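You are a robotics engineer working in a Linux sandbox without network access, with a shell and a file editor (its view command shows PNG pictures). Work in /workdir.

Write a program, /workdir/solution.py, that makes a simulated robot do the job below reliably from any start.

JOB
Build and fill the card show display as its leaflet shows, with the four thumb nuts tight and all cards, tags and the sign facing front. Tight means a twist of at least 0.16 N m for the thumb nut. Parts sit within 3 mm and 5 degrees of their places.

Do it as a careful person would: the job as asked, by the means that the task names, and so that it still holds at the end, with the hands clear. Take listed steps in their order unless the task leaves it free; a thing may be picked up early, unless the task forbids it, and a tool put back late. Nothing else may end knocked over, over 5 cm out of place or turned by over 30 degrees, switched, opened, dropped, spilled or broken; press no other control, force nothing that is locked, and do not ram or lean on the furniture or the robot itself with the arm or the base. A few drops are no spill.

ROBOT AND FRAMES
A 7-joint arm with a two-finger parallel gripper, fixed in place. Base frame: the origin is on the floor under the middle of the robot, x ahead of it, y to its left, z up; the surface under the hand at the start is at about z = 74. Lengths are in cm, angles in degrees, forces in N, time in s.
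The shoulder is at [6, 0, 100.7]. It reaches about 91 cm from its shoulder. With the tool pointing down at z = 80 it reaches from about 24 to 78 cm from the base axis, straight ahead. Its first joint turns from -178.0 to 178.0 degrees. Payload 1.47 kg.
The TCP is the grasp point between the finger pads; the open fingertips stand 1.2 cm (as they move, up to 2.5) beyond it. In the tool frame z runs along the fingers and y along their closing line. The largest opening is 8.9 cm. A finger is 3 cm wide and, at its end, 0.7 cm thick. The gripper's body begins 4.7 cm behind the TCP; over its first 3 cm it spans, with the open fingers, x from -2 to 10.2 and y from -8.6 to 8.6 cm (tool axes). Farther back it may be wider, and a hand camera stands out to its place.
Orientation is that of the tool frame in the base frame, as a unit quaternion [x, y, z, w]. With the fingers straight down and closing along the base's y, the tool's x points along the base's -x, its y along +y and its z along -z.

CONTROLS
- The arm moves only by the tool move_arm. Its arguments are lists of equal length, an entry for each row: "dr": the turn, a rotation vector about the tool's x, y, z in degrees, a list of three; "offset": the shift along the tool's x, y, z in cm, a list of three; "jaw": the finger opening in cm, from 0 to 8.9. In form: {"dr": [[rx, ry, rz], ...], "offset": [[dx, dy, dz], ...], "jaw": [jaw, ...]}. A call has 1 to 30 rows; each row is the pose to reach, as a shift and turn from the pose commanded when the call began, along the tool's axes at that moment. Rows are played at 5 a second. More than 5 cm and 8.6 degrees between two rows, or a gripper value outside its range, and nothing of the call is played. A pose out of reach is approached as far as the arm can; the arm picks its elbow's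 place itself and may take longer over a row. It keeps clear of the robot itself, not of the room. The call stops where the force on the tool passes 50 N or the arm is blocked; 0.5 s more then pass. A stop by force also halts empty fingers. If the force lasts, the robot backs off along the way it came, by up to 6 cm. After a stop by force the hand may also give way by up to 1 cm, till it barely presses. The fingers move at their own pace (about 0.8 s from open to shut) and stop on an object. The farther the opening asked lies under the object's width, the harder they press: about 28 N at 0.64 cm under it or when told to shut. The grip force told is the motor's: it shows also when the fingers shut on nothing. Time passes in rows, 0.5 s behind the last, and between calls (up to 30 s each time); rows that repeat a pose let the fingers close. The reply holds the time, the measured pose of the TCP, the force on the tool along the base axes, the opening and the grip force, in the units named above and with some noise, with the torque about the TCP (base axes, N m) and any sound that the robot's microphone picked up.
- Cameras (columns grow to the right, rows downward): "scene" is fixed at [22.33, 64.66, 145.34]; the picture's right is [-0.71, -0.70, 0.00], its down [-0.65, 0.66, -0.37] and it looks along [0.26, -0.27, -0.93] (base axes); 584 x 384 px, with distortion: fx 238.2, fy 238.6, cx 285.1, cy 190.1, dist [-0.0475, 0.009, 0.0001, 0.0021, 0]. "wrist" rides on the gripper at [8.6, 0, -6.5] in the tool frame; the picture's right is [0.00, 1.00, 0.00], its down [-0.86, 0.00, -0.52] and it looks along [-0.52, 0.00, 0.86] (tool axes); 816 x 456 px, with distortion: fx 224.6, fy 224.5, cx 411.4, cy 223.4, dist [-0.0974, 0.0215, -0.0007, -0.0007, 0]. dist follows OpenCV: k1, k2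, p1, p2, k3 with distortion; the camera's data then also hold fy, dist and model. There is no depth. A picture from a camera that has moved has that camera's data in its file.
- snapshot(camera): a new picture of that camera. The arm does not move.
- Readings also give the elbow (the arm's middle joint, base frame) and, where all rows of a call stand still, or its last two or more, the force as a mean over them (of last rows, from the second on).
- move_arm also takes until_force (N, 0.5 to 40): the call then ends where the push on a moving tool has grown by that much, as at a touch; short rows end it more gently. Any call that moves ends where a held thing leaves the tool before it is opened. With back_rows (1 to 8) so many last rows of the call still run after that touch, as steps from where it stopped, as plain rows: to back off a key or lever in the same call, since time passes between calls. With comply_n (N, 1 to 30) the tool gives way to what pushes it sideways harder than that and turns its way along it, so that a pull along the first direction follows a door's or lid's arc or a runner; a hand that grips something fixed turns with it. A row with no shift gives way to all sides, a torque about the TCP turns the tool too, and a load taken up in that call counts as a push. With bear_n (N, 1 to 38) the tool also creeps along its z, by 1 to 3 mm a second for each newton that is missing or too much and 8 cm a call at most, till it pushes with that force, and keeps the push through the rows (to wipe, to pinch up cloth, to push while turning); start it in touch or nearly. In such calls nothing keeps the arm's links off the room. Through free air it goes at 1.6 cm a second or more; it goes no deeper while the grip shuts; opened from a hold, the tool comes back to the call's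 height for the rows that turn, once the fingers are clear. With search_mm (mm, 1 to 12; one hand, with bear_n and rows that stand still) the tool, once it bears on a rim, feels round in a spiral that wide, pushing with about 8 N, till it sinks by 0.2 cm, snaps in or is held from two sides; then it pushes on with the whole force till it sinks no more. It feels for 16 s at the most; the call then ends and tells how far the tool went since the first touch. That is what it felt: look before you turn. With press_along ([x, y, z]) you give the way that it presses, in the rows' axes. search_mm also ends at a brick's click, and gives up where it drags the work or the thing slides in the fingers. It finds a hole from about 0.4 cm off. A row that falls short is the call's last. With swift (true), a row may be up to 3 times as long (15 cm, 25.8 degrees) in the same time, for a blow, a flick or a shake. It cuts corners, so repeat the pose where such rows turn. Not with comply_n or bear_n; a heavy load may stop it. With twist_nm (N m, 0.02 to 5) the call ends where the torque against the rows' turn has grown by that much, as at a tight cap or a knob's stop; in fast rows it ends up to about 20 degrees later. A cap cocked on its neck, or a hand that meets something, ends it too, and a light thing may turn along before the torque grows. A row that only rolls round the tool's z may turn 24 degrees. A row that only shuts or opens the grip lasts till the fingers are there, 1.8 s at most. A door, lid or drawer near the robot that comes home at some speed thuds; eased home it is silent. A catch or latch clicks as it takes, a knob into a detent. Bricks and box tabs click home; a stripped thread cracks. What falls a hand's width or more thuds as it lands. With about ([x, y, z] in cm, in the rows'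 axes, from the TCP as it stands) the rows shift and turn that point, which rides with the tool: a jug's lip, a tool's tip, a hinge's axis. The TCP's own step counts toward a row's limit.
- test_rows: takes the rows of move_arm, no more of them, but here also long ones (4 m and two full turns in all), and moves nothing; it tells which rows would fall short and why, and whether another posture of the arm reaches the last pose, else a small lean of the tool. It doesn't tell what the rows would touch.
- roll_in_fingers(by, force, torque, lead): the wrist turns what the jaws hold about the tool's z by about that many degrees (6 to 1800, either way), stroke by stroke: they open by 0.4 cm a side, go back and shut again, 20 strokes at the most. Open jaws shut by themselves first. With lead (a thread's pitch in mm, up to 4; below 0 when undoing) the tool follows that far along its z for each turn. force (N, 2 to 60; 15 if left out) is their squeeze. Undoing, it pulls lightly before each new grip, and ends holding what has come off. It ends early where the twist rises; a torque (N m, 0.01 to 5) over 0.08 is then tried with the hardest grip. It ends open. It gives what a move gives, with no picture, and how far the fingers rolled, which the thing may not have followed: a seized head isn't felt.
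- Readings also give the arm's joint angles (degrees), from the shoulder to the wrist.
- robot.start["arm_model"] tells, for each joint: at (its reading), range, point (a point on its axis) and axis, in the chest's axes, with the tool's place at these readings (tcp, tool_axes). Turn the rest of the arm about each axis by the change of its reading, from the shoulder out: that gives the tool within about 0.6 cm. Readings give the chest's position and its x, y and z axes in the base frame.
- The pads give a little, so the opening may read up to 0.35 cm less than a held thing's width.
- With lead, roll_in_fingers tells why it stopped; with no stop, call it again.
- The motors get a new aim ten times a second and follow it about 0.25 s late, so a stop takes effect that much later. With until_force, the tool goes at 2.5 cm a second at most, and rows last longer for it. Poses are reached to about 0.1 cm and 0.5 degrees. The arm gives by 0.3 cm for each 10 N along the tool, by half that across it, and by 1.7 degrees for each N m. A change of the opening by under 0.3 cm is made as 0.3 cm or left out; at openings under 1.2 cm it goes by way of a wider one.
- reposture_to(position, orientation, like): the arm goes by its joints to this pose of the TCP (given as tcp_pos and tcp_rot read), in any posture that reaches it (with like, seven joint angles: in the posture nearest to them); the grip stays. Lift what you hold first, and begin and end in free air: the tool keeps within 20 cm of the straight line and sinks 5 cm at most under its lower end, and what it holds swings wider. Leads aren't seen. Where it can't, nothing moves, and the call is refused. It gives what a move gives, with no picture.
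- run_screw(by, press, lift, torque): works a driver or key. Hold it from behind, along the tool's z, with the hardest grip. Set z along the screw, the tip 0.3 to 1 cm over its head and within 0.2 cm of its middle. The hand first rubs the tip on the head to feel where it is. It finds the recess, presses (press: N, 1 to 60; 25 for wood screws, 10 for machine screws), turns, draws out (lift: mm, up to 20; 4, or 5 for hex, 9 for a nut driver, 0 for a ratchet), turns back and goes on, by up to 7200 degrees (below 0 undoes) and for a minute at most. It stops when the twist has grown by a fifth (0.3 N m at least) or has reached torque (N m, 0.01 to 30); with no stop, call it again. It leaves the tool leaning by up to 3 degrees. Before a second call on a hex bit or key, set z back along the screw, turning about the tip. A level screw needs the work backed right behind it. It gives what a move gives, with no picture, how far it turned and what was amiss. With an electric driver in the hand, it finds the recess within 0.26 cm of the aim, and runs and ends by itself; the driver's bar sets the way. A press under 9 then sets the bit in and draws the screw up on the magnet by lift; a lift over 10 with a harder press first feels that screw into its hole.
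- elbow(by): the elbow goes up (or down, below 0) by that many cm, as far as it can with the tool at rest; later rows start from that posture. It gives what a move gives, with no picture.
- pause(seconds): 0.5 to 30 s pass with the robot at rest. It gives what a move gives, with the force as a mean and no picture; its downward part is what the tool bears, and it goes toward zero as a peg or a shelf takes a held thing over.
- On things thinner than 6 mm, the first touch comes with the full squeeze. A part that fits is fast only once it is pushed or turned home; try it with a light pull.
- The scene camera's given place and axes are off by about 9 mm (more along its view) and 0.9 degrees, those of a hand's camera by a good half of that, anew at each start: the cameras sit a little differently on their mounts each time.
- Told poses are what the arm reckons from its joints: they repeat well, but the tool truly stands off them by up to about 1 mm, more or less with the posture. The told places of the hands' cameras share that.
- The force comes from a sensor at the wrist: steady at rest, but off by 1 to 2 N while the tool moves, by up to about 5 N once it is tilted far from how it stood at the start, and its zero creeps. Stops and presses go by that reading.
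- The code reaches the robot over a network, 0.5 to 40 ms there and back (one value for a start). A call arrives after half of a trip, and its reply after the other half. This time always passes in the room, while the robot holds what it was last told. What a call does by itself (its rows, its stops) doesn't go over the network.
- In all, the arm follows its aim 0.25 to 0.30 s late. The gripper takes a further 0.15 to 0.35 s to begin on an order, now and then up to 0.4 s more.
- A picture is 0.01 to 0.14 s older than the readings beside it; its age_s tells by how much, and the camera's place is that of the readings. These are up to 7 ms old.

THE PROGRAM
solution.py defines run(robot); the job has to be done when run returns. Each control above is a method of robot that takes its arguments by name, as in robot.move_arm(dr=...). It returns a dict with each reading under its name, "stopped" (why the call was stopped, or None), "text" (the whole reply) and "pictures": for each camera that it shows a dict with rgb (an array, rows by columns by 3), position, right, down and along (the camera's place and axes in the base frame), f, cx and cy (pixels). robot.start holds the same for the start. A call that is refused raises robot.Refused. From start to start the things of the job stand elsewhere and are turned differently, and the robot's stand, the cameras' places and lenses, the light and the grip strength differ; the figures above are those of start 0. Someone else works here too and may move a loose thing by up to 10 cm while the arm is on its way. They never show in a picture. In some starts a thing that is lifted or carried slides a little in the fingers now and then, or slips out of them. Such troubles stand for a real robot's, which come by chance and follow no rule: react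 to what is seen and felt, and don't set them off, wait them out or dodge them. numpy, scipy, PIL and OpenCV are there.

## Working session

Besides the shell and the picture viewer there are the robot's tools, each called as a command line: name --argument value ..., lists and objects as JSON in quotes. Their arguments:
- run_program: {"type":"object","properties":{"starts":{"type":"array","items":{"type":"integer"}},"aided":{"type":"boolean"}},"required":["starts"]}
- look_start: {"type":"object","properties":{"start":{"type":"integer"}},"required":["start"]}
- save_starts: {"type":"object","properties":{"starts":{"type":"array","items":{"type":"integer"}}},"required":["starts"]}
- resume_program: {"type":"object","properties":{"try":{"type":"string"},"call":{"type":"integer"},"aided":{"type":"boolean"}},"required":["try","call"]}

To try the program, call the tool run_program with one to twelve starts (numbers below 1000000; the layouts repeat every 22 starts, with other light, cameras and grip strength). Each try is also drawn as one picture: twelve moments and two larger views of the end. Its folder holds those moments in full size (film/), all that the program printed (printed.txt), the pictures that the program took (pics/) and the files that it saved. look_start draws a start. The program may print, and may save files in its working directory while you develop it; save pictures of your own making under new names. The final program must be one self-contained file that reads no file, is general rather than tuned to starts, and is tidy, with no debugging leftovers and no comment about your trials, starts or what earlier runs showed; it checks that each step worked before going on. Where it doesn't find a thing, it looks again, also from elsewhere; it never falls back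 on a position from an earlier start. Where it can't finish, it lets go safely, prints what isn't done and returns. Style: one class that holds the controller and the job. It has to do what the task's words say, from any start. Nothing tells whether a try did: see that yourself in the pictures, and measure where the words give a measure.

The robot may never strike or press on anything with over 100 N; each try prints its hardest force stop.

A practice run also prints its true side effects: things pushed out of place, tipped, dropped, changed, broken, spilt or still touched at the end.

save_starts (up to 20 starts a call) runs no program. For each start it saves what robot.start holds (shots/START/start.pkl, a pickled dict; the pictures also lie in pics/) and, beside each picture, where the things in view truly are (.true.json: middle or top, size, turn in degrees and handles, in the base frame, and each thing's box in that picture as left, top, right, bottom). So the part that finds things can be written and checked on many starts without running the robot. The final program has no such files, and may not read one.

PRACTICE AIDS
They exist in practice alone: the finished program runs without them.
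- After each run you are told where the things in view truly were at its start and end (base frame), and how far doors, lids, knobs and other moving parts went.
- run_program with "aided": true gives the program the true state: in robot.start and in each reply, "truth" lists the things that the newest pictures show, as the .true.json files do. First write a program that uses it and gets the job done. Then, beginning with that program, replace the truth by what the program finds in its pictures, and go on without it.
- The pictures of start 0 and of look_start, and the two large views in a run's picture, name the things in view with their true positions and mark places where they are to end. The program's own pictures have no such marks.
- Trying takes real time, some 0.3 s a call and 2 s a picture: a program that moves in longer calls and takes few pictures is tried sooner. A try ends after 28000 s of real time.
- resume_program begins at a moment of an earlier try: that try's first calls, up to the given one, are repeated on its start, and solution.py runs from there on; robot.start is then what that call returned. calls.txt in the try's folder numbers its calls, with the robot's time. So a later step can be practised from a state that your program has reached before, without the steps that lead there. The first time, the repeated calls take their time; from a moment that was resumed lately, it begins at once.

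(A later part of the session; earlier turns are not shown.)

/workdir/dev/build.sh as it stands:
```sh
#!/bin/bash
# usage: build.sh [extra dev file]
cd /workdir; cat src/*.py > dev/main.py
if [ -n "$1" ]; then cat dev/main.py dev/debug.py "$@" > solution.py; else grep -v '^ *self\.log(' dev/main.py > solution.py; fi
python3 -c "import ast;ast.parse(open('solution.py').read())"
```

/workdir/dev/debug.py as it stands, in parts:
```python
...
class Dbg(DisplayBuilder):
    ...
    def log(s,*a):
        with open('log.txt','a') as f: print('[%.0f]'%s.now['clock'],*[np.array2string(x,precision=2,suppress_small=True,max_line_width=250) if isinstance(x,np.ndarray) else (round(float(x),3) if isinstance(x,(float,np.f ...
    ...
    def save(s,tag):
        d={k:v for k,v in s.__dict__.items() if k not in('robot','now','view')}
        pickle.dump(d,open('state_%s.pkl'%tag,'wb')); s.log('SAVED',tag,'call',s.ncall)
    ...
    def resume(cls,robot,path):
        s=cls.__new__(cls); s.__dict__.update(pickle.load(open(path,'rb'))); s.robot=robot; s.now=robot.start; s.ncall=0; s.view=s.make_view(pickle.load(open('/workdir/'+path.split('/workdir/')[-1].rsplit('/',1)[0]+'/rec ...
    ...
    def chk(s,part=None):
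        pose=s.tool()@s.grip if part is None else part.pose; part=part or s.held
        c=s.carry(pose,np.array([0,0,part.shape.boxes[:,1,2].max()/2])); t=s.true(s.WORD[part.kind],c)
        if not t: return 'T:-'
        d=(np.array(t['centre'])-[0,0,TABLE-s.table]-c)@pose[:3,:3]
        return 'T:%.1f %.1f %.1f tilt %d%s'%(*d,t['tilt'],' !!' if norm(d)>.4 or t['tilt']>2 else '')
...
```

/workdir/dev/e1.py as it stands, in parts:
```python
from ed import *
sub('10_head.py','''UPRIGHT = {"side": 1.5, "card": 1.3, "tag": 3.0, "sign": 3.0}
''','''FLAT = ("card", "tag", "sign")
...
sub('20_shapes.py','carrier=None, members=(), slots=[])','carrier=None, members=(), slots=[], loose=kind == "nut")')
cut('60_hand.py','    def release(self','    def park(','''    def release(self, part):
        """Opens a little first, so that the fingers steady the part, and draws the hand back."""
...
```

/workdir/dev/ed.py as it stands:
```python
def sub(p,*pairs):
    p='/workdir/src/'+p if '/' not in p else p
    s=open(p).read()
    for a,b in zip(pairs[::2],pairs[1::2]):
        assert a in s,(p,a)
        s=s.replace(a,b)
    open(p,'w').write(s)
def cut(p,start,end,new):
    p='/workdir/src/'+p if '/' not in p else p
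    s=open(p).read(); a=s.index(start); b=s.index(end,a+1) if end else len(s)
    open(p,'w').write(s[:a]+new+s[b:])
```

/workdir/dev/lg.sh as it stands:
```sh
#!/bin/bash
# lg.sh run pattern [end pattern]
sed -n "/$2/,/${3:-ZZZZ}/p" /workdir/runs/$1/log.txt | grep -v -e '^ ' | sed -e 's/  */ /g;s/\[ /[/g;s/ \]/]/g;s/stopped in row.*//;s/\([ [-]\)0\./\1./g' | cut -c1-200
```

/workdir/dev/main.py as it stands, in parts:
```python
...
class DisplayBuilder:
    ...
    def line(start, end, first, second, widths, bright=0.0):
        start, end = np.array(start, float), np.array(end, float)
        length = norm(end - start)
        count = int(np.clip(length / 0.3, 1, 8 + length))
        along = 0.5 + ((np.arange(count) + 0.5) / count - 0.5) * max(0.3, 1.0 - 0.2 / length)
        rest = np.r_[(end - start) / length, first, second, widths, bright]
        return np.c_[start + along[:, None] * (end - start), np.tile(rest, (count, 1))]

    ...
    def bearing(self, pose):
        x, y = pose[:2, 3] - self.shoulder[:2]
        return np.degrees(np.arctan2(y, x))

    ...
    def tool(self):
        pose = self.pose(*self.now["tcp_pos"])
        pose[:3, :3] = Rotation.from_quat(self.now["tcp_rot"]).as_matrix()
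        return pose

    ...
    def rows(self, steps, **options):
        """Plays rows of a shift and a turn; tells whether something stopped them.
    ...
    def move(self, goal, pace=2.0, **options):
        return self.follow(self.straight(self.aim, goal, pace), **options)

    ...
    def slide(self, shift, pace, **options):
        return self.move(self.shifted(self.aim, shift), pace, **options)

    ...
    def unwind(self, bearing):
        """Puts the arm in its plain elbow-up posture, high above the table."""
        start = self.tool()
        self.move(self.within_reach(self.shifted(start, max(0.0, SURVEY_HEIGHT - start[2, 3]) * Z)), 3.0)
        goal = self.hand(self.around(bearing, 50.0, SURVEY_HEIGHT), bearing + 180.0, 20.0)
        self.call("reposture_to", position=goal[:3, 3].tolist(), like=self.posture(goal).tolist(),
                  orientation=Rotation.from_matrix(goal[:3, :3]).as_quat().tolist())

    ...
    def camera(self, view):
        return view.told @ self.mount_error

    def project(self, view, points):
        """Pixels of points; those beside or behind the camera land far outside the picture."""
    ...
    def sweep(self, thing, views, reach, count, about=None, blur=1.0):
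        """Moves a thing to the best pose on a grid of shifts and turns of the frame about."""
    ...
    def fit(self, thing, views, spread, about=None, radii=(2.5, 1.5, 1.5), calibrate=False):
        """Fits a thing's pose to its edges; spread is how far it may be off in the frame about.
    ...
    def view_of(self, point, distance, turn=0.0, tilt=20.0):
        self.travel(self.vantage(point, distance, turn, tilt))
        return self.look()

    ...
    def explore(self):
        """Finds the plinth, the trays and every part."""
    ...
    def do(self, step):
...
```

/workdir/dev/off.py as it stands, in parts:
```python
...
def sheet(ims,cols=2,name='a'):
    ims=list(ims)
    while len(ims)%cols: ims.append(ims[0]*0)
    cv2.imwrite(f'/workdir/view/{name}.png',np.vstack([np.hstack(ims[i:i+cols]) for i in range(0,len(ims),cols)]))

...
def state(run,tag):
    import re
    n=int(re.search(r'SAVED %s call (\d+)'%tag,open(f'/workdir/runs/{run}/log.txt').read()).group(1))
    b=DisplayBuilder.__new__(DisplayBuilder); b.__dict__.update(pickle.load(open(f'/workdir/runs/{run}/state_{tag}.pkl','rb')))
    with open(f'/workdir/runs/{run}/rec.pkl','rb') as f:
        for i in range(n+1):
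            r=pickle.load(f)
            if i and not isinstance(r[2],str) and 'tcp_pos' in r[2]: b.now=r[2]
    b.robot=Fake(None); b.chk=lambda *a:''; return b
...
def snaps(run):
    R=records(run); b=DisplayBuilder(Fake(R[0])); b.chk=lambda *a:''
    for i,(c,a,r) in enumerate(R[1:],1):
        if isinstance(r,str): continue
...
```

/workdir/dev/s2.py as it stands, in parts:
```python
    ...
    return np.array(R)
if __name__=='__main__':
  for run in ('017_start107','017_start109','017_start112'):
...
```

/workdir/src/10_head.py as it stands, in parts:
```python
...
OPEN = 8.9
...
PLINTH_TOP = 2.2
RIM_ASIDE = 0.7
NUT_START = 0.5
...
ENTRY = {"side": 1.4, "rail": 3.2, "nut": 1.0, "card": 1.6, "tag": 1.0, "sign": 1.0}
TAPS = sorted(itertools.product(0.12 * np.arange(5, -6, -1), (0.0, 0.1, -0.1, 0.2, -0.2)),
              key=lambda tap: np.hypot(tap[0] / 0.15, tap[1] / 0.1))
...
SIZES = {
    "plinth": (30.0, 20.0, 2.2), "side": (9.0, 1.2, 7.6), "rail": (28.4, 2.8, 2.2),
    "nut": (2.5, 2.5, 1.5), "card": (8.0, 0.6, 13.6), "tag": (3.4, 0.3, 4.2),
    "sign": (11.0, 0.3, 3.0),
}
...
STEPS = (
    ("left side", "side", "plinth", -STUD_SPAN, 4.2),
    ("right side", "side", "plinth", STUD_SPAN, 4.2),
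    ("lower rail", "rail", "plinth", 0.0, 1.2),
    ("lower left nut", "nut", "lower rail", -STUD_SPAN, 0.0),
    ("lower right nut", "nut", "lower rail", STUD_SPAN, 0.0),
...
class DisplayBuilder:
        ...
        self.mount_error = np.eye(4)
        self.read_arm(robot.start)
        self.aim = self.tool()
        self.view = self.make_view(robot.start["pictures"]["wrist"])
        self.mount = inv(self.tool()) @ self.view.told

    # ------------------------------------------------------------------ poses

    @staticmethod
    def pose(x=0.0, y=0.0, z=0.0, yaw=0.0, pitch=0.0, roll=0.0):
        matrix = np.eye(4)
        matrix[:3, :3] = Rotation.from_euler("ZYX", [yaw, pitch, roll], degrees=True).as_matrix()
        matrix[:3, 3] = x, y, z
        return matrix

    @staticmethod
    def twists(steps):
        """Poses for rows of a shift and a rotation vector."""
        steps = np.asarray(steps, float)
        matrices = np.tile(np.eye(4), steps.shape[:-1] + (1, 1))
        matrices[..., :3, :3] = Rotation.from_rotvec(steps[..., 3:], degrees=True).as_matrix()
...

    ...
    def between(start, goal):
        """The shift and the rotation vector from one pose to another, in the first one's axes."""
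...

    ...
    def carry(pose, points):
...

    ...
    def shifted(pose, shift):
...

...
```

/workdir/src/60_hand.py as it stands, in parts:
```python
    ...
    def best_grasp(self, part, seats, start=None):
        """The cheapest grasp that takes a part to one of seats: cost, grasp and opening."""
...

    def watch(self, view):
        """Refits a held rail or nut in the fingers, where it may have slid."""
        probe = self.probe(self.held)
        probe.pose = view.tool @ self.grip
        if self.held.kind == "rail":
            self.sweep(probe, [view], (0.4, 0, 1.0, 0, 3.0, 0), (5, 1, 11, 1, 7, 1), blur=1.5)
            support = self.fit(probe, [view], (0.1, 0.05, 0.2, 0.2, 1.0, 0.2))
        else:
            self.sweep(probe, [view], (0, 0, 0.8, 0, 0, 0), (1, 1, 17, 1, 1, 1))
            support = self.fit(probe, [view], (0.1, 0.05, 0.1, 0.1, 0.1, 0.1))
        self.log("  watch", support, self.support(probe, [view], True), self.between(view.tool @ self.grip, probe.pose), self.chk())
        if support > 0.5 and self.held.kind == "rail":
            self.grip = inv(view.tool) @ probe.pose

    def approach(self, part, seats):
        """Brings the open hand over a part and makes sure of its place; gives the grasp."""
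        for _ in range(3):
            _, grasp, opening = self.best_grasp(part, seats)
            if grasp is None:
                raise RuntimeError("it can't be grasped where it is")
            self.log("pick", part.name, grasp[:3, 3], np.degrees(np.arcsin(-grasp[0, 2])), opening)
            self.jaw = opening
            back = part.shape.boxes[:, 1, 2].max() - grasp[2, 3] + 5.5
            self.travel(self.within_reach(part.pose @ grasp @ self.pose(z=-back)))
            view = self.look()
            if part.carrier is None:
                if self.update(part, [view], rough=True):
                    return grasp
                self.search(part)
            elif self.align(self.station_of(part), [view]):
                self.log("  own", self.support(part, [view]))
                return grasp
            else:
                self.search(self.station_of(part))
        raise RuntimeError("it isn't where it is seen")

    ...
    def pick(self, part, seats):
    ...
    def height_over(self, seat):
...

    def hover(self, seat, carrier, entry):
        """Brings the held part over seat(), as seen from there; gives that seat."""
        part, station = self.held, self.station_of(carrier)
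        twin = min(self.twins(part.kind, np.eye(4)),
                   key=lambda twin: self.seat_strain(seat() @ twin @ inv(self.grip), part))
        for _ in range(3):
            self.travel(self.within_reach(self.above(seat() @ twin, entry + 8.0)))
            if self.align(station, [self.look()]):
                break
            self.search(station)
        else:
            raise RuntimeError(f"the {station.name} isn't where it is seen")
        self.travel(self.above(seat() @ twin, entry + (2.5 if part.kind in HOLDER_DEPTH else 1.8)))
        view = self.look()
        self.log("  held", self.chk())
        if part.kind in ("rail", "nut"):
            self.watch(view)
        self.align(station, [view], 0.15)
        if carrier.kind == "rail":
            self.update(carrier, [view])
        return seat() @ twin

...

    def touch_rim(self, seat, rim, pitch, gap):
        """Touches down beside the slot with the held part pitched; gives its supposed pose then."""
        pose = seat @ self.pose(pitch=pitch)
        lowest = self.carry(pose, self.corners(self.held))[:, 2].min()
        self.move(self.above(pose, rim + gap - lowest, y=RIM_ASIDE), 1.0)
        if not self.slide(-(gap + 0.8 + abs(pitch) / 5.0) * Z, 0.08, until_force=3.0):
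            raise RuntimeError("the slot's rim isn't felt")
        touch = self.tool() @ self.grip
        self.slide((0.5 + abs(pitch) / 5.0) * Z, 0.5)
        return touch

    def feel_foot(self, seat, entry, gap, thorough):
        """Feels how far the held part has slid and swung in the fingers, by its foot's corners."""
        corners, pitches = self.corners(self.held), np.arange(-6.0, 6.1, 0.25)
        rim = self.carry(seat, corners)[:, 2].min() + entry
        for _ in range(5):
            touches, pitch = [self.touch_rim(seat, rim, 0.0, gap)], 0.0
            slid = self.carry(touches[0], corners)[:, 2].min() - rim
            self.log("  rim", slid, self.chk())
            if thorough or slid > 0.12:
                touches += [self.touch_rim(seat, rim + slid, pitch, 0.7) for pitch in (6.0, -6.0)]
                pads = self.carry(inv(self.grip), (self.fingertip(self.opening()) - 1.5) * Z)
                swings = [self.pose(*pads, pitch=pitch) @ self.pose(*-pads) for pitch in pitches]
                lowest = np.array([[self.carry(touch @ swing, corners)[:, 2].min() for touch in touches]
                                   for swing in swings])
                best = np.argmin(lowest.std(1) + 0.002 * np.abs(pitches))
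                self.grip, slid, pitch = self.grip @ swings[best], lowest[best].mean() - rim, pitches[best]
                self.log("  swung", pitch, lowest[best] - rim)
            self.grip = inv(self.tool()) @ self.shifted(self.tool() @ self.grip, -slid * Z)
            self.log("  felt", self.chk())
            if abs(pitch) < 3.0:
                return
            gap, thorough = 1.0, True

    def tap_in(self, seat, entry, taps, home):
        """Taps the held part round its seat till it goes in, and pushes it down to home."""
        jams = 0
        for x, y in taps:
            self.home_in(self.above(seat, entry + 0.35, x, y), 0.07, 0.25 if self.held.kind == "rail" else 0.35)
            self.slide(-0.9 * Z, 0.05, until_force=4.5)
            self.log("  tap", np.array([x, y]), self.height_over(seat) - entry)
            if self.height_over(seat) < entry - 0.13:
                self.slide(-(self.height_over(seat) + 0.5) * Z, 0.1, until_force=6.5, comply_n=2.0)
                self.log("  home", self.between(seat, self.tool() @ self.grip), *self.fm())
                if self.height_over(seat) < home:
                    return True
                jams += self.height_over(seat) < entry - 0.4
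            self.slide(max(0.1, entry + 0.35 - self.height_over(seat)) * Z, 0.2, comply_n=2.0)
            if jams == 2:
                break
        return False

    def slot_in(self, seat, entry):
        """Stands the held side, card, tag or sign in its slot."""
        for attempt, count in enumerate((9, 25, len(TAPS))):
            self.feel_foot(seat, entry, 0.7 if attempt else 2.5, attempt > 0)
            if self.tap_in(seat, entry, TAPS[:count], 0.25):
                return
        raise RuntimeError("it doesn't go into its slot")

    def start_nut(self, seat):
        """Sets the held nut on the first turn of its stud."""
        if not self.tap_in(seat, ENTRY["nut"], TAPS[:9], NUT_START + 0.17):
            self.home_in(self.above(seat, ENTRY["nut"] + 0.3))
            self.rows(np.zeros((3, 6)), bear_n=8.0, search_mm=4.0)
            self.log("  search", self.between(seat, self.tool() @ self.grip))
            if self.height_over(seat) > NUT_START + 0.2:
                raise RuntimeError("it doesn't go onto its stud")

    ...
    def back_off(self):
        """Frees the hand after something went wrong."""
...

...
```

```bash
cd /workdir && dev/lg.sh 019_start111 "TILTS"; cat > dev/r2.py <<'E'
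def run(robot):
    b=Dbg.resume(robot,'/workdir/runs/018_start100/state_left_side.pkl')
    try:
        for st in STEPS[1:3]: b.do(st)
    except Exception: b.log('FAIL',traceback.format_exc()); print(traceback.format_exc()[-100:])
E
dev/build.sh dev/r2.py
```

```text
[2345] TILTS dis3 pur2
[2345] STEP white tag
[2368] align plinth .504 .57 [. .1 -.05 .3 -.15 .36]
[2368] stance white tag .777 -.007 T:0.0 .1 .1 tilt 0
[2368] STEP pink tag
[2391] align plinth .458 .513 [.01 -.01 -.08 .45 -.13 -.09]
[2391] stance pink tag .77 -.058 T:-.1 -.0 .0 tilt 0
[2391] STEP teal tag
[2408] align plinth .474 .56 [.03 -.03 -.07 .28 -.19 -.16]
[2408] stance teal tag .841 -.056 T:-.0 -.0 .0 tilt 0
[2408] STEP sign
[2433] align plinth .505 .595 [-.02 .06 -.08 .15 .1 .44]
[2433] stance sign .836 .09 T:-.1 .0 .1 tilt 3 !!
[2433] END dis3 pur2
```

resume_program --try "018_start100" --call 68 --aided true

```text
start 100: the program ran to its end; ended at 681 s after 360 calls; force stops 0; side effects: none; picture: runs/020_start100/film.png
truly, at the start (base frame, cm): display plinth middle [35.0, 47.2, 75.1], turned -164.0 degrees; slotted rail middle [56.3, 20.0, 76.0], turned 47.0 degrees; slotted rail middle [63.1, 14.4, 75.9], turned 37.0 degrees; stepped side middle [47.1, 19.0, 80.3], turned -43.0 degrees; stepped side middle [56.6, 29.3, 80.3], turned -43.0 degrees; red card slab middle [6.1, 73.4, 81.7], turned -45.0 degrees; blue card slab middle [-3.7, 63.7, 81.7], turned -45.0 degrees; yellow card slab middle [12.7, 79.8, 81.7], turned -45.0 degrees; green card slab middle [2.8, 70.1, 81.7], turned -45.0 degrees; purple card slab middle [9.4, 76.6, 81.7], turned -45.0 degrees; orange card slab middle [-0.5, 66.9, 81.7], turned -45.0 degrees; white price tag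 middle [8.9, 59.3, 77.0], turned -45.0 degrees; pink price tag middle [13.2, 63.5, 77.0], turned -45.0 degrees; teal price tag middle [4.7, 55.1, 77.0], turned -45.0 degrees; display sign middle [18.8, 69.3, 76.4], turned -45.0 degrees; thumb nut middle [40.3, 21.2, 75.6], turned 137.0 degrees
truly, at the end (base frame, cm): display plinth middle [35.0, 47.2, 75.1], turned -164.0 degrees; slotted rail middle [35.4, 46.1, 79.5], turned 16.0 degrees; slotted rail middle [63.1, 14.4, 75.9], turned 37.0 degrees; stepped side middle [23.9, 39.7, 80.2], turned -164.0 degrees; stepped side middle [48.5, 46.7, 80.2], turned -164.0 degrees; red card slab middle [6.1, 73.4, 81.7], turned -45.0 degrees; blue card slab middle [-3.7, 63.7, 81.7], turned -45.0 degrees; yellow card slab middle [12.7, 79.8, 81.7], turned -45.0 degrees; green card slab middle [2.8, 70.1, 81.7], turned -45.0 degrees; purple card slab middle [9.4, 76.6, 81.7], turned -45.0 degrees; orange card slab middle [-0.5, 66.9, 81.7], turned -45.0 degrees; white price tag middle [8.9, 59.3, 77.0], turned -45.0 degrees; pink price tag middle [13.2, 63.5, 77.0], turned -45.0 degrees; teal price tag middle [4.7, 55.1, 77.0], turned -45.0 degrees; display sign middle [18.8, 69.3, 76.4], turned -45.0 degrees; thumb nut middle [40.3, 21.2, 75.6], turned 137.0 degrees
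```

```bash
cd /workdir && dev/lg.sh 020_start100 "STEP" | awk '/ tap /{n++; if(n>5) next} !/ tap /{if(n>5)print "  ... "n" taps"; n=0} {print}' | head -70
```

```text
[139] STEP right side
[139] pick None [2.7 -. 6.89] .0 2.8
[145] align kit tray .843 .87 [-.04 .15 -.05 .07 .07 .01]
[145] own .845
[151] gripped 1.18 [-.47 -.07 .44] [.03 -.03 .] [.02 -. -. -.12 .03 -.02] [16.2 14.5 10. 126. -3.8 39.7 -18.7]
[154] lifted 1.18 [-.2 -.1 -1.1] [.03 -.04 .] T:-.4 -.0 -1.0 tilt 8 !!
[161] align plinth .907 .852 [-.06 -.04 -.05 -.1 .11 -.03]
[163] held T:-.3 -.0 -.9 tilt 8 !!
[163] align plinth .834 .786 [-.03 -.03 -.03 -.05 .16 -.17]
[170] rim 1.482 T:-.3 -.0 -.9 tilt 8 !!
[183] swung -6.0 [.81 .78 .83]
[183] felt T:-.3 .0 .2 tilt 14 !!
[189] rim -.038 T:-.3 -.0 .2 tilt 2
[202] swung -2.25 [-.27 -.27 -.24]
[202] felt T:-.4 -.0 .1 tilt 7 !!
[206] tap [. .] -.035
[214] tap [.12 .] -.072
[220] tap [-.12 .] -.043
[226] tap [. .1] -.053
[233] tap [. -.1] -.07
  ... 9 taps
[267] rim -.013 T:-.4 -.0 .1 tilt 0 !!
[278] swung .0 [-.01 -.02 -.01]
[278] felt T:-.3 -.1 .1 tilt 5 !!
[284] tap [. .] .366
[288] tap [.12 .] .358
[292] tap [-.12 .] .339
[299] tap [. .1] .379
[302] tap [. -.1] .35
  ... 25 taps
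[432] rim .479 T:-.3 -.0 -.3 tilt 1 !!
[445] swung 1.25 [.48 .41 .45]
[445] felt T:-.2 -.0 .1 tilt 4 !!
[449] tap [. .] -.007
[453] tap [.12 .] -.021
[460] tap [-.12 .] -.011
[465] tap [. .1] -.021
[470] tap [. -.1] -.049
  ... 22 taps
[581] home [.43 . 1.2 -.14 .03 .23] [-.2 -.6 .] [.01 -.02 .01]
[588] tap [-.36 .] -.089
[596] tap [.24 .2] .017
[603] tap [.24 -.2] .038
[608] tap [-.24 .2] .002
[614] tap [-.24 -.2] .023
  ... 7 taps
[631] home [.42 -.02 . .07 -.08 -.11] [-.2 -.4 .3] [-.01 -.01 .01]
[639] align plinth .844 .812 [.02 .02 -.05 .05 .04 .11]
[639] stance right side .652 -.002 T:0.1 -.1 .1 tilt 0
[639] STEP lower rail
[639] pick None [. . 2.93] .0 4.4
[646] update rail .953 1.0 [-.03 -.02 -. .76 .08 -.02]
[651] gripped 2.81 [-.3 -.01 -.07] [-.01 -.04 .04] [-.01 .02 -.01 -.04 -.25 -.09] [.2 31.3 23. 110.6 -17.3 41.9 -14.3]
[653] lifted 2.81 [-.5 . -1.1] [.02 -.08 .01] T:-.1 .0 .0 tilt 1
[659] align plinth .868 .857 [-. .09 -.02 .01 .11 .04]
[662] held T:-.1 .0 -.0 tilt 0
[662] watch .822 .846 [-.13 .02 .02 .01 -.02 .03] T:-.1 .0 -.0 tilt 0
[662] align plinth .818 .526 [.02 -.01 .02 .02 .08 .05]
[668] tap [. .] -.524
[676] home [.02 .02 .01 .04 -.04 .15] [-.2 -.1 .6] [.05 -.02 .01]
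[681] align plinth .851 .709 [-.05 -.01 -.03 .21 .05 .11]
[681] stance lower rail .858 -.0 T:-.0 .0 .0 tilt 0
```

```bash
cd /workdir && python3 - <<'E'
import sys; sys.path.insert(0,'dev')
from ed import *
cut('60_hand.py','    def feel_foot(','    def tap_in(','''    def feel_foot(self, seat, entry, gap, thorough):
        """Feels how far the held part has slid and swung in the fingers, by its foot's corners."""
        corners, pitches = self.corners(self.held), np.arange(-6.0, 6.1, 0.25)
        rim = self.carry(seat, corners)[:, 2].min() + entry
        weight = self.weight_point(self.held)
        swings = [self.pose(*weight, pitch=pitch) @ self.pose(*-weight) for pitch in pitches]
        for _ in range(5):
            touches, pitch = [self.touch_rim(seat, rim, 0.0, gap)], 0.0
            slid = self.carry(touches[0], corners)[:, 2].min() - rim
            self.log("  rim", slid, self.chk())
            if self.held.kind != "nut" and (thorough or slid > 0.12):
                touches += [self.touch_rim(seat, rim + slid, pitch, 0.7) for pitch in (6.0, -6.0)]
                lowest = np.array([[self.carry(touch @ swing, corners)[:, 2].min() for touch in touches]
                                   for swing in swings])
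                best = np.argmin(lowest.std(1) + 0.002 * np.abs(pitches))
                self.grip, slid, pitch = self.grip @ swings[best], lowest[best].mean() - rim, pitches[best]
                self.log("  swung", pitch, lowest[best] - rim)
            self.grip = inv(self.tool()) @ self.shifted(self.tool() @ self.grip, -slid * Z)
            self.log("  felt", self.chk())
            if abs(pitch) < 3.0:
                return
            gap, thorough = 1.0, True

''')
sub('60_hand.py','''                jams += self.height_over(seat) < entry - 0.4
            self.slide(max(0.1, entry + 0.35 - self.height_over(seat)) * Z, 0.2, comply_n=2.0)
            if jams == 2:
                break
''','''            depth = entry - self.height_over(seat)
            self.slide(max(0.3, depth + 0.35) * Z, 0.2, comply_n=2.0)
            jams += depth > 0.4
            if jams == 2 or depth < -0.2:
                break
''','''y=RIM_ASIDE), 1.0)''','''y=RIM_ASIDE[self.held.kind]), 1.0)''',
'''enumerate((9, 25, len(TAPS))):
            self.feel_foot(seat, entry, 0.7 if attempt else 2.5, attempt > 0)''','''enumerate((9, 25, 25, len(TAPS))):
            self.feel_foot(seat, entry, 1.0 if attempt else 2.5, attempt > 0)''',
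'''        if not self.tap_in(seat, ENTRY["nut"], TAPS[:9], NUT_START + 0.17):''','''        self.feel_foot(seat, ENTRY["nut"], 1.5, False)
        if not self.tap_in(seat, ENTRY["nut"], TAPS[:9], NUT_START + 0.22):''','NUT_START + 0.2:','NUT_START + 0.25:',
'''        if part.kind in ("rail", "nut"):
            self.watch(view)''','''        if part.kind == "rail":
            self.watch(view)''',
'''    def touch_rim(''','''    @staticmethod
    def weight_point(part):
        return np.array([0.8, 0.0, 2.9]) if part.kind == "side" else SIZES[part.kind][2] / 2 * Z

    def touch_rim(''')
cut('60_hand.py','    def watch(','    def approach(','''    def watch(self, view):
        """Refits the held rail in the fingers, where it may have slid."""
        probe = self.probe(self.held)
        probe.pose = view.tool @ self.grip
        self.sweep(probe, [view], (0.4, 0, 1.0, 0, 8.0, 0), (5, 1, 11, 1, 17, 1), blur=1.5)
        support = self.fit(probe, [view], (0.1, 0.05, 0.2, 0.2, 1.0, 0.2))
        self.log("  watch", support, self.support(probe, [view], True), self.between(view.tool @ self.grip, probe.pose), self.chk())
        if support > 0.5:
            self.grip = inv(view.tool) @ probe.pose

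''')
sub('10_head.py','RIM_ASIDE = 0.7','RIM_ASIDE = {"side": 0.8, "nut": 0.55, "card": 0.7, "tag": 0.7, "sign": 0.7}')
E
cat > dev/r3.py <<'E'
def toss(b,part,rng,aside,lift):
    b.pick(part,[])
    b.slide(lift*Z,1.5)
    a=rng.uniform(-1,1,6)*[aside,aside,0,4,4,6]
    b.move(b.aim@b.twists(a))
    part.pose=b.tool()@b.grip; b.held=None; b.lost=part
    b.jaw=SIZES[part.kind][1]+1.5
    b.rows(np.array([[0,0,-1.5*i,0,0,0] for i in (0,0,0,1,2,3)],float))
    b.save('toss%d'%b.nt); b.nt+=1
    point=np.r_[part.pose[:2,3],b.table+2.0]; b.jaw=OPEN
    for turn in (-120,-40,40,120): b.view_of(point,28.0,turn,10.0)
    T=[t for t in b.now['truth'] if b.WORD[part.kind] in t['name'] and norm(np.array(t['centre'])[:2]-point[:2])<18]
    b.log('TOSSED',b.nt-1,part.kind,part.name,point,[(t['name'][:3],t['centre'],t['yaw'],t['tilt']) for t in T if t['tilt']>1 or part.kind=='nut'])
    b.things=[t for t in b.things if t is not part]; b.lost=None
    b.unwind(b.bearing(b.tool()))
def run(robot):
    b=Dbg(robot); rng=np.random.default_rng(int(abs(robot.start['tcp_pos'][0]*1000+robot.start['pictures']['wrist']['f']*977)))
    try:
        b.explore()
        for kind in ('nut','nut','nut','side','sign','tag','tag','card','card'):
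            P=[t for t in b.things if t.kind==kind and b.best_grasp(t,[])[1] is not None]
            try: toss(b,P[rng.integers(len(P))],rng,0.8 if kind!='nut' else .3,rng.uniform(1,5)+3*(kind=='nut'))
            except RuntimeError as e:
                b.log('SKIP',kind,e); b.held=b.lost=None; b.back_off()
    except Exception: b.log('FAIL',traceback.format_exc()); print(traceback.format_exc()[-100:])
E
dev/build.sh dev/r3.py
```

```text
(no output)
```

run_program --starts '[0,3,6,9,13]' --aided true

```text
start 0: the program ran to its end; ended at 499 s after 286 calls; force stops 0; side effects: show blue on the floor; picture: runs/021_start0/film.png
truly, at the start (base frame, cm): display plinth middle [40.2, 39.7, 75.1], turned -72.0 degrees; slotted rail middle [68.0, 17.6, 76.0], turned 45.0 degrees; slotted rail middle [71.0, 7.6, 75.8], turned 27.0 degrees; stepped side middle [58.7, 17.0, 80.3], turned -45.0 degrees; stepped side middle [68.6, 26.9, 80.3], turned -45.0 degrees; red card slab middle [17.7, 71.1, 81.7], turned -45.0 degrees; blue card slab middle [8.0, 61.3, 81.7], turned -45.0 degrees; yellow card slab middle [24.3, 77.6, 81.7], turned -45.0 degrees; green card slab middle [14.5, 67.8, 81.7], turned -45.0 degrees; purple card slab middle [21.0, 74.3, 81.7], turned -45.0 degrees; orange card slab middle [11.2, 64.6, 81.7], turned -45.0 degrees; white price tag middle [20.7, 57.1, 77.0], turned -45.0 degrees; pink price tag middle [25.0, 61.3, 77.0], turned -45.0 degrees; teal price tag middle [16.5, 52.8, 77.0], turned -45.0 degrees; display sign middle [30.5, 67.1, 76.4], turned -45.0 degrees; thumb nut middle [52.0, 19.4, 75.6], turned 135.0 degrees
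truly, at the end (base frame, cm): display plinth middle [40.2, 39.7, 75.1], turned -72.0 degrees; slotted rail middle [68.0, 17.6, 76.0], turned 45.0 degrees; slotted rail middle [71.0, 7.6, 75.8], turned 27.0 degrees; stepped side middle [58.9, 18.1, 81.5], turned -46.0 degrees; stepped side middle [68.6, 26.9, 80.3], turned -45.0 degrees; red card slab middle [19.0, 70.4, 83.3], turned -48.0 degrees; blue card slab middle [-14.5, 40.2, 0.3], turned -51.0 degrees; yellow card slab middle [24.3, 77.6, 81.7], turned -45.0 degrees; green card slab middle [14.5, 67.8, 81.7], turned -45.0 degrees; purple card slab middle [21.0, 74.3, 81.7], turned -45.0 degrees; orange card slab middle [11.2, 64.6, 81.7], turned -45.0 degrees; white price tag middle [20.7, 57.1, 77.0], turned -45.0 degrees; pink price tag middle [23.0, 60.3, 75.8], turned -45.0 degrees; teal price tag middle [16.5, 52.8, 77.0], turned -45.0 degrees; display sign middle [32.7, 68.9, 75.0], turned -44.0 degrees; thumb nut middle [50.3, 16.4, 75.6], turned 169.0 degrees

start 3: the program ran to its end; ended at 475 s after 261 calls; force stops 0; side effects: none; picture: runs/021_start3/film.png
truly, at the start (base frame, cm): display plinth middle [45.5, 36.4, 75.1], turned -50.0 degrees; slotted rail middle [68.3, 11.9, 76.0], turned -131.0 degrees; slotted rail middle [71.0, 5.6, 76.0], turned 43.0 degrees; stepped side middle [57.9, 9.4, 80.3], turned -47.0 degrees; stepped side middle [68.2, 18.9, 80.3], turned -47.0 degrees; red card slab middle [17.8, 62.6, 81.7], turned -47.0 degrees; blue card slab middle [7.7, 53.1, 81.7], turned -47.0 degrees; yellow card slab middle [24.5, 68.9, 81.7], turned -47.0 degrees; green card slab middle [14.4, 59.4, 81.7], turned -47.0 degrees; purple card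 slab middle [21.2, 65.7, 81.7], turned -47.0 degrees; orange card slab middle [11.1, 56.2, 81.7], turned -47.0 degrees; white price tag middle [20.3, 48.5, 77.0], turned -47.0 degrees; pink price tag middle [24.7, 52.6, 77.0], turned -47.0 degrees; teal price tag middle [16.0, 44.4, 77.0], turned -47.0 degrees; display sign middle [30.4, 58.2, 76.4], turned -47.0 degrees; thumb nut middle [51.3, 12.1, 75.6], turned 133.0 degrees
truly, at the end (base frame, cm): display plinth middle [45.5, 36.4, 75.1], turned -50.0 degrees; slotted rail middle [68.3, 11.9, 76.0], turned -131.0 degrees; slotted rail middle [71.0, 5.6, 76.0], turned 43.0 degrees; stepped side middle [57.9, 9.4, 80.3], turned -47.0 degrees; stepped side middle [68.1, 18.9, 80.3], turned -47.0 degrees; red card slab middle [17.8, 62.5, 81.7], turned -47.0 degrees; blue card slab middle [7.7, 53.1, 81.7], turned -47.0 degrees; yellow card slab middle [24.5, 68.8, 81.7], turned -47.0 degrees; green card slab middle [14.5, 58.7, 82.4], turned -46.0 degrees; purple card slab middle [20.7, 67.0, 83.3], turned -43.0 degrees; orange card slab middle [11.1, 56.2, 81.7], turned -47.0 degrees; white price tag middle [18.3, 47.1, 75.8], turned -43.0 degrees; pink price tag middle [24.9, 53.3, 78.2], turned -52.0 degrees; teal price tag middle [15.9, 44.3, 77.0], turned -47.0 degrees; display sign middle [33.2, 59.4, 75.0], turned -45.0 degrees; thumb nut middle [49.2, 9.5, 76.1], turned 157.0 degrees

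start 6: the program ran to its end; ended at 482 s after 274 calls; force stops 0; side effects: none; picture: runs/021_start6/film.png
truly, at the start (base frame, cm): display plinth middle [31.0, 45.0, 75.1], turned -64.0 degrees; slotted rail middle [57.4, 21.1, 76.0], turned 45.0 degrees; slotted rail middle [61.3, 17.2, 76.0], turned 45.0 degrees; stepped side middle [48.1, 20.5, 80.3], turned -45.0 degrees; stepped side middle [58.0, 30.4, 80.3], turned -45.0 degrees; red card slab middle [7.1, 74.6, 81.7], turned -45.0 degrees; blue card slab middle [-2.6, 64.8, 81.7], turned -45.0 degrees; yellow card slab middle [13.6, 81.1, 81.7], turned -45.0 degrees; green card slab middle [3.9, 71.3, 81.7], turned -45.0 degrees; purple card slab middle [10.4, 77.9, 81.7], turned -45.0 degrees; orange card slab middle [0.6, 68.1, 81.7], turned -45.0 degrees; white price tag middle [10.1, 60.6, 77.0], turned -45.0 degrees; pink price tag middle [14.4, 64.8, 77.0], turned -45.0 degrees; teal price tag middle [5.9, 56.4, 77.0], turned -45.0 degrees; display sign middle [19.9, 70.6, 76.4], turned -45.0 degrees; thumb nut middle [41.4, 23.0, 75.6], turned 135.0 degrees
truly, at the end (base frame, cm): display plinth middle [31.0, 45.0, 75.1], turned -64.0 degrees; slotted rail middle [57.4, 21.1, 76.0], turned 45.0 degrees; slotted rail middle [61.3, 17.2, 76.0], turned 45.0 degrees; stepped side middle [48.1, 20.5, 80.3], turned -45.0 degrees; stepped side middle [58.1, 30.4, 80.3], turned -45.0 degrees; red card slab middle [7.1, 74.6, 81.7], turned -45.0 degrees; blue card slab middle [-2.7, 64.9, 81.7], turned -45.0 degrees; yellow card slab middle [13.6, 81.1, 81.7], turned -45.0 degrees; green card slab middle [3.1, 68.8, 82.8], turned -45.0 degrees; purple card slab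 middle [10.4, 77.8, 81.7], turned -45.0 degrees; orange card slab middle [0.3, 67.8, 81.7], turned -45.0 degrees; white price tag middle [8.5, 58.8, 75.8], turned -48.0 degrees; pink price tag middle [14.3, 64.8, 77.0], turned -45.0 degrees; teal price tag middle [5.9, 56.3, 77.0], turned -45.0 degrees; display sign middle [19.2, 71.3, 77.4], turned -41.0 degrees; thumb nut middle [41.6, 22.9, 75.6], turned 134.0 degrees

start 9: the program ran to its end; ended at 405 s after 228 calls; force stops 0; side effects: none; picture: runs/021_start9/film.png
truly, at the start (base frame, cm): display plinth middle [33.3, 32.5, 75.1], turned -57.0 degrees; slotted rail middle [61.3, 8.0, 76.0], turned 50.0 degrees; slotted rail middle [65.6, 4.4, 76.0], turned 50.0 degrees; stepped side middle [52.1, 6.6, 80.3], turned -40.0 degrees; stepped side middle [61.0, 17.3, 80.3], turned -40.0 degrees; red card slab middle [9.5, 62.5, 81.7], turned -45.0 degrees; blue card slab middle [-0.2, 52.7, 81.7], turned -45.0 degrees; yellow card slab middle [15.9, 69.1, 81.7], turned -45.0 degrees; green card slab middle [6.2, 59.3, 81.7], turned -45.0 degrees; purple card slab middle [12.7, 65.8, 81.7], turned -45.0 degrees; orange card slab middle [3.0, 56.0, 81.7], turned -45.0 degrees; white price tag middle [12.5, 48.6, 77.0], turned -45.0 degrees; pink price tag middle [16.8, 52.8, 77.0], turned -45.0 degrees; teal price tag middle [8.3, 44.3, 77.0], turned -45.0 degrees; display sign middle [22.2, 58.7, 76.4], turned -45.0 degrees; thumb nut middle [46.6, 9.7, 75.6], turned 164.0 degrees
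truly, at the end (base frame, cm): display plinth middle [33.3, 32.5, 75.1], turned -57.0 degrees; slotted rail middle [61.3, 8.0, 76.0], turned 50.0 degrees; slotted rail middle [65.6, 4.4, 76.0], turned 50.0 degrees; stepped side middle [52.0, 6.4, 80.9], turned -40.0 degrees; stepped side middle [61.0, 17.3, 80.3], turned -40.0 degrees; red card slab middle [9.5, 62.5, 81.7], turned -45.0 degrees; blue card slab middle [-0.2, 52.7, 81.7], turned -45.0 degrees; yellow card slab middle [21.0, 74.5, 75.7], turned -45.0 degrees; green card slab middle [6.6, 59.6, 81.7], turned -45.0 degrees; purple card slab middle [12.7, 65.8, 81.7], turned -45.0 degrees; orange card slab middle [4.0, 57.6, 82.6], turned -45.0 degrees; white price tag middle [14.0, 47.1, 78.2], turned -46.0 degrees; pink price tag middle [14.9, 50.6, 75.7], turned -42.0 degrees; teal price tag middle [8.3, 44.3, 77.0], turned -45.0 degrees; display sign middle [21.3, 56.3, 75.6], turned -45.0 degrees; thumb nut middle [46.6, 9.7, 75.6], turned 164.0 degrees

start 13: the program ran to its end; ended at 466 s after 262 calls; force stops 0; side effects: none; picture: runs/021_start13/film.png
truly, at the start (base frame, cm): display plinth middle [35.3, 39.4, 75.1], turned -118.0 degrees; slotted rail middle [60.9, 10.5, 76.0], turned 45.0 degrees; slotted rail middle [68.6, 5.3, 75.8], turned -146.0 degrees; stepped side middle [51.6, 9.9, 80.3], turned -45.0 degrees; stepped side middle [61.5, 19.8, 80.3], turned -45.0 degrees; red card slab middle [10.7, 64.0, 81.7], turned -45.0 degrees; blue card slab middle [0.9, 54.2, 81.7], turned -45.0 degrees; yellow card slab middle [17.2, 70.5, 81.7], turned -45.0 degrees; green card slab middle [7.4, 60.7, 81.7], turned -45.0 degrees; purple card slab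 middle [13.9, 67.2, 81.7], turned -45.0 degrees; orange card slab middle [4.2, 57.5, 81.7], turned -45.0 degrees; white price tag middle [13.6, 50.0, 77.0], turned -45.0 degrees; pink price tag middle [17.9, 54.2, 77.0], turned -45.0 degrees; teal price tag middle [9.4, 45.7, 77.0], turned -45.0 degrees; display sign middle [23.4, 60.0, 76.4], turned -45.0 degrees; thumb nut middle [44.9, 12.4, 75.6], turned 135.0 degrees
truly, at the end (base frame, cm): display plinth middle [35.3, 39.4, 75.1], turned -118.0 degrees; slotted rail middle [60.9, 10.5, 76.0], turned 45.0 degrees; slotted rail middle [68.6, 5.3, 75.8], turned -146.0 degrees; stepped side middle [51.6, 9.9, 80.3], turned -45.0 degrees; stepped side middle [65.5, 17.4, 77.6], turned -36.0 degrees; red card slab middle [12.8, 64.8, 82.7], turned -45.0 degrees; blue card slab middle [0.6, 53.9, 81.7], turned -45.0 degrees; yellow card slab middle [17.2, 70.5, 81.7], turned -45.0 degrees; green card slab middle [7.4, 60.7, 81.7], turned -45.0 degrees; purple card slab middle [14.2, 67.6, 81.7], turned -45.0 degrees; orange card slab middle [3.5, 55.4, 82.7], turned -45.0 degrees; white price tag middle [14.1, 51.9, 76.2], turned -44.0 degrees; pink price tag middle [16.5, 52.0, 75.7], turned -47.0 degrees; teal price tag middle [9.4, 45.7, 77.0], turned -45.0 degrees; display sign middle [25.4, 61.9, 75.0], turned -44.0 degrees; thumb nut middle [46.4, 13.5, 75.6], turned 129.0 degrees
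```

```bash
cd /workdir && for s in 0 3 6 9 13; do echo == $s; dev/lg.sh 021_start$s "pick" | grep -e TOSSED -e SKIP -e FAIL | sed -e "s/'//g;s/^\[[0-9]*\] TOSSED//;s/, /,/g;s/None //" | cut -c1-150; done; cat > dev/t1.py <<'E'
from off import *
import re
def cases(run):
    """(builder, views, truth entries) for each toss"""
    L=open(f'/workdir/runs/{run}/log.txt').read()
    N=[int(n) for n in re.findall(r'SAVED toss\d+ call (\d+)',L)]
    S=[(v.n,v) for b,v in snaps(run)]
    for k,n in enumerate(N):
        b=state(run,'toss%d'%k); views=[v for i,v in S if i>n][:4]
        for v in views: v.held=None
        yield k,b,views
if __name__=='__main__':
    ims=[]
    for s in (0,3,6,9,13):
        for k,b,views in cases('021_start%d'%s):
            p=b.lost; pt=np.r_[p.pose[:2,3],b.table+(4 if p.kind in('card','side') else 1.5)]
            v=views[1 if p.kind!='card' else 0]; uv=b.project(v,pt[None])[0]; r={'nut':45,'tag':60,'sign':80}.get(p.kind,130)
            im=cv2.warpAffine(np.clip(v.image[...,::-1],0,255).astype(np.uint8),np.array([[90/r,0,90-90/r*uv[0]],[0,90/r,90-90/r*uv[1]]]),(180,180),flags=cv2.INTER_CUBIC)
            cv2.putText(im,f'{s}.{k}',(2,14),0,.5,(0,0,255),1); ims.append(im)
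    sheet(ims,9)
E
cd dev; python3 t1.py
```

```text
== 0
 0 nut [60.69 25.65 75.95] [(thu,[52.0,19.4,75.6],135.0,0)]
 1 nut [55.74 25.69 75.95] [(thu,[52.0,19.4,75.6],135.0,0)]
 2 nut [52.06 19.57 75.95] [(thu,[50.3,16.4,75.6],169.0,180)]
 3 side [58.68 17.78 75.95] []
 4 sign [30.17 67.02 75.95] [(dis,[32.7,69.0,75.0],-44.0,90)]
 5 tag teal tag [16.47 52.79 75.95] []
 6 tag pink tag [24.68 62.13 75.95] [(pin,[23.0,60.3,75.8],-45.0,112)]
 7 card blue card [8.44 61.23 75.95] []
 8 card red card [18.79 70.67 75.95] []
== 3
 0 nut [51.31 12.5 75.98] [(thu,[49.2,9.5,76.1],157.0,90)]
 1 nut [60.95 20.52 75.98] [(thu,[49.2,9.5,76.1],157.0,90)]
 2 nut [57.57 16.72 75.98] [(thu,[49.2,9.5,76.1],157.0,90)]
 3 side [67.68 18.68 75.98] []
 4 sign [30.85 57.47 75.98] [(dis,[33.2,59.4,75.0],-45.0,90)]
 5 tag pink tag [25.1 53.01 75.98] []
 6 tag white tag [19.94 49. 75.98] [(whi,[18.3,47.1,75.8],-43.0,109)]
 7 card purple card [20.86 66.79 75.98] []
 8 card green card [14.22 60.02 75.98] [(gre,[14.5,58.7,82.4],-46.0,14)]
== 6
 0 nut [50.56 32.21 75.96] [(thu,[41.4,23.0,75.6],135.0,0)]
 1 nut [54.87 36.76 75.96] []
 2 nut [41.17 22.88 75.96] [(thu,[41.6,22.9,75.6],134.0,0)]
 3 side [57.15 30.05 75.96] []
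 4 sign [19.24 71.3 75.96] []
 5 tag white tag [10.4 60.48 75.96] [(whi,[8.6,58.9,75.8],-48.0,110)]
 6 tag teal tag [5.67 56.45 75.96] [(whi,[8.5,58.8,75.8],-48.0,110)]
 7 card green card [5.12 70.79 75.96] [(gre,[3.1,68.8,82.8],-45.0,24),(ora,[.3,67.8,81.7],-45.0,4)]
 8 card blue card [-2.84 64.9 75.96] [(gre,[3.1,68.8,82.8],-45.0,24),(ora,[.3,67.8,81.7],-45.0,4)]
== 9
 0 nut [49.67 13.33 75.95] [(thu,[46.6,9.7,75.6],164.0,0)]
[136] SKIP nut the fingers met something
[144] SKIP nut the fingers met something
 1 side [52.37 6.42 75.95] [(ste,[52.0,6.4,80.9],-40.0,8)]
 2 sign [23.12 58.14 75.95] [(dis,[21.3,56.3,75.6],-45.0,111)]
 3 tag pink tag [16.76 52.42 75.95] [(pin,[14.9,50.6,75.7],-42.0,108)]
 4 tag white tag [13.15 48.21 75.95] [(pin,[14.9,50.6,75.7],-42.0,107)]
 5 card yellow card [15.54 68.95 75.95] [(yel,[21.0,74.5,75.7],-45.0,102)]
 6 card orange card [2.28 55.12 75.95] [(gre,[6.6,59.6,81.7],-45.0,4),(ora,[4.0,57.6,82.6],-45.0,27)]
== 13
 0 nut [58.89 26.41 75.98] []
 1 nut [45.09 12.32 75.98] [(thu,[46.4,13.5,75.6],129.0,0)]
 2 nut [49.84 16.98 75.98] [(thu,[46.4,13.5,75.6],129.0,0)]
 3 side [61.8 20.88 75.98] [(ste,[65.5,17.4,77.6],-36.0,79)]
 4 sign [23.28 60.15 75.98] [(dis,[25.4,61.9,75.0],-44.0,90)]
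 5 tag pink tag [18.53 53.88 75.98] [(pin,[16.7,52.1,75.8],-47.0,109)]
 6 tag white tag [12.89 50.55 75.98] [(whi,[14.1,52.0,76.2],-44.0,92),(pin,[16.6,52.0,75.7],-47.0,109)]
 7 card red card [10.5 62.69 75.98] [(red,[12.8,64.8,82.7],-45.0,26),(pur,[14.3,67.6,81.7],-45.0,4)]
 8 card orange card [5.62 57.91 75.98] [(red,[12.8,64.8,82.7],-45.0,26),(blu,[.6,53.9,81.7],-45.0,4),(pur,[14.2,67.6,81.7],-45.0,4),(ora,[3.5,55.4,82.
```

View /workdir/view/a.png

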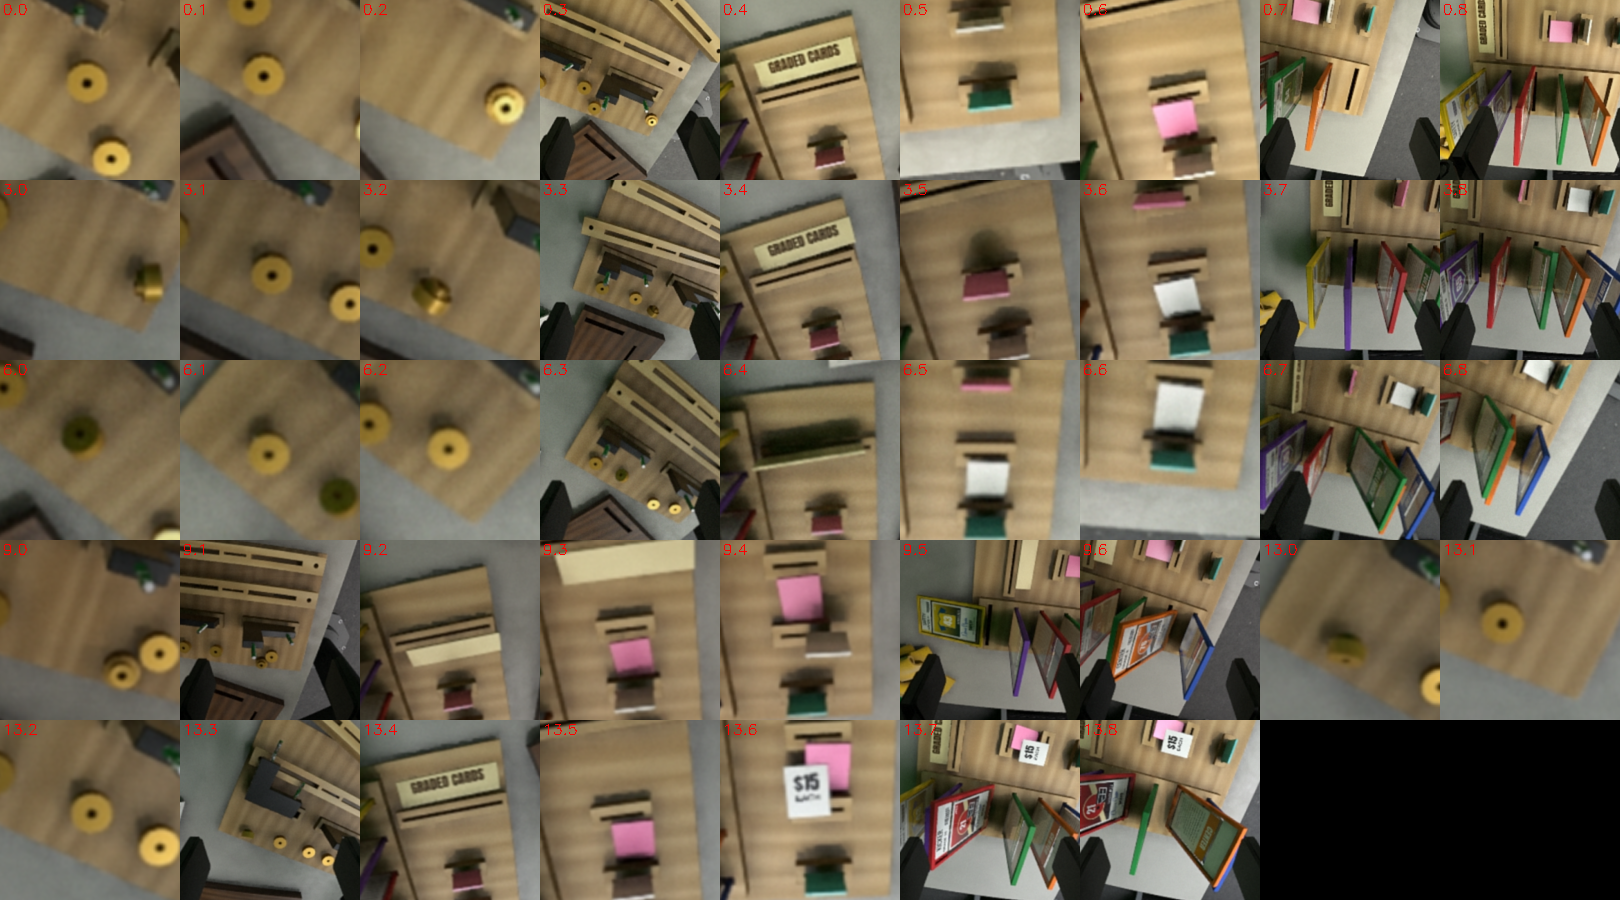

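```bash
cd /workdir/dev && cat > t2.py <<'E'
from t1 import *
ims=[]
for s,kk,c in ((3,0,(49.2,9.5,76.1)),(0,2,(50.3,16.4,75.6)),(13,0,None)):
    for k,b,views in cases('021_start%d'%s):
        if k!=kk: continue
        pt=np.array(c) if c else np.r_[b.lost.pose[:2,3],75.6]
        for v in views:
            uv=b.project(v,pt[None])[0]; d=(inv(b.camera(v))@np.r_[pt,1])[2]; r=(2.5 if c else 5)*v.focal[0]/d
            im=cv2.warpAffine(np.clip(v.image[...,::-1],0,255).astype(np.uint8),np.array([[150/r,0,150-150/r*uv[0]],[0,150/r,150-150/r*uv[1]]]),(300,300),flags=cv2.INTER_CUBIC)
            for i in range(0,300,60): cv2.line(im,(i,0),(i,6),(0,0,255)); cv2.line(im,(0,i),(6,i),(0,0,255))
            ims.append(im)
sheet(ims,4)
E
python3 t2.py
```

```text
(no output)
```

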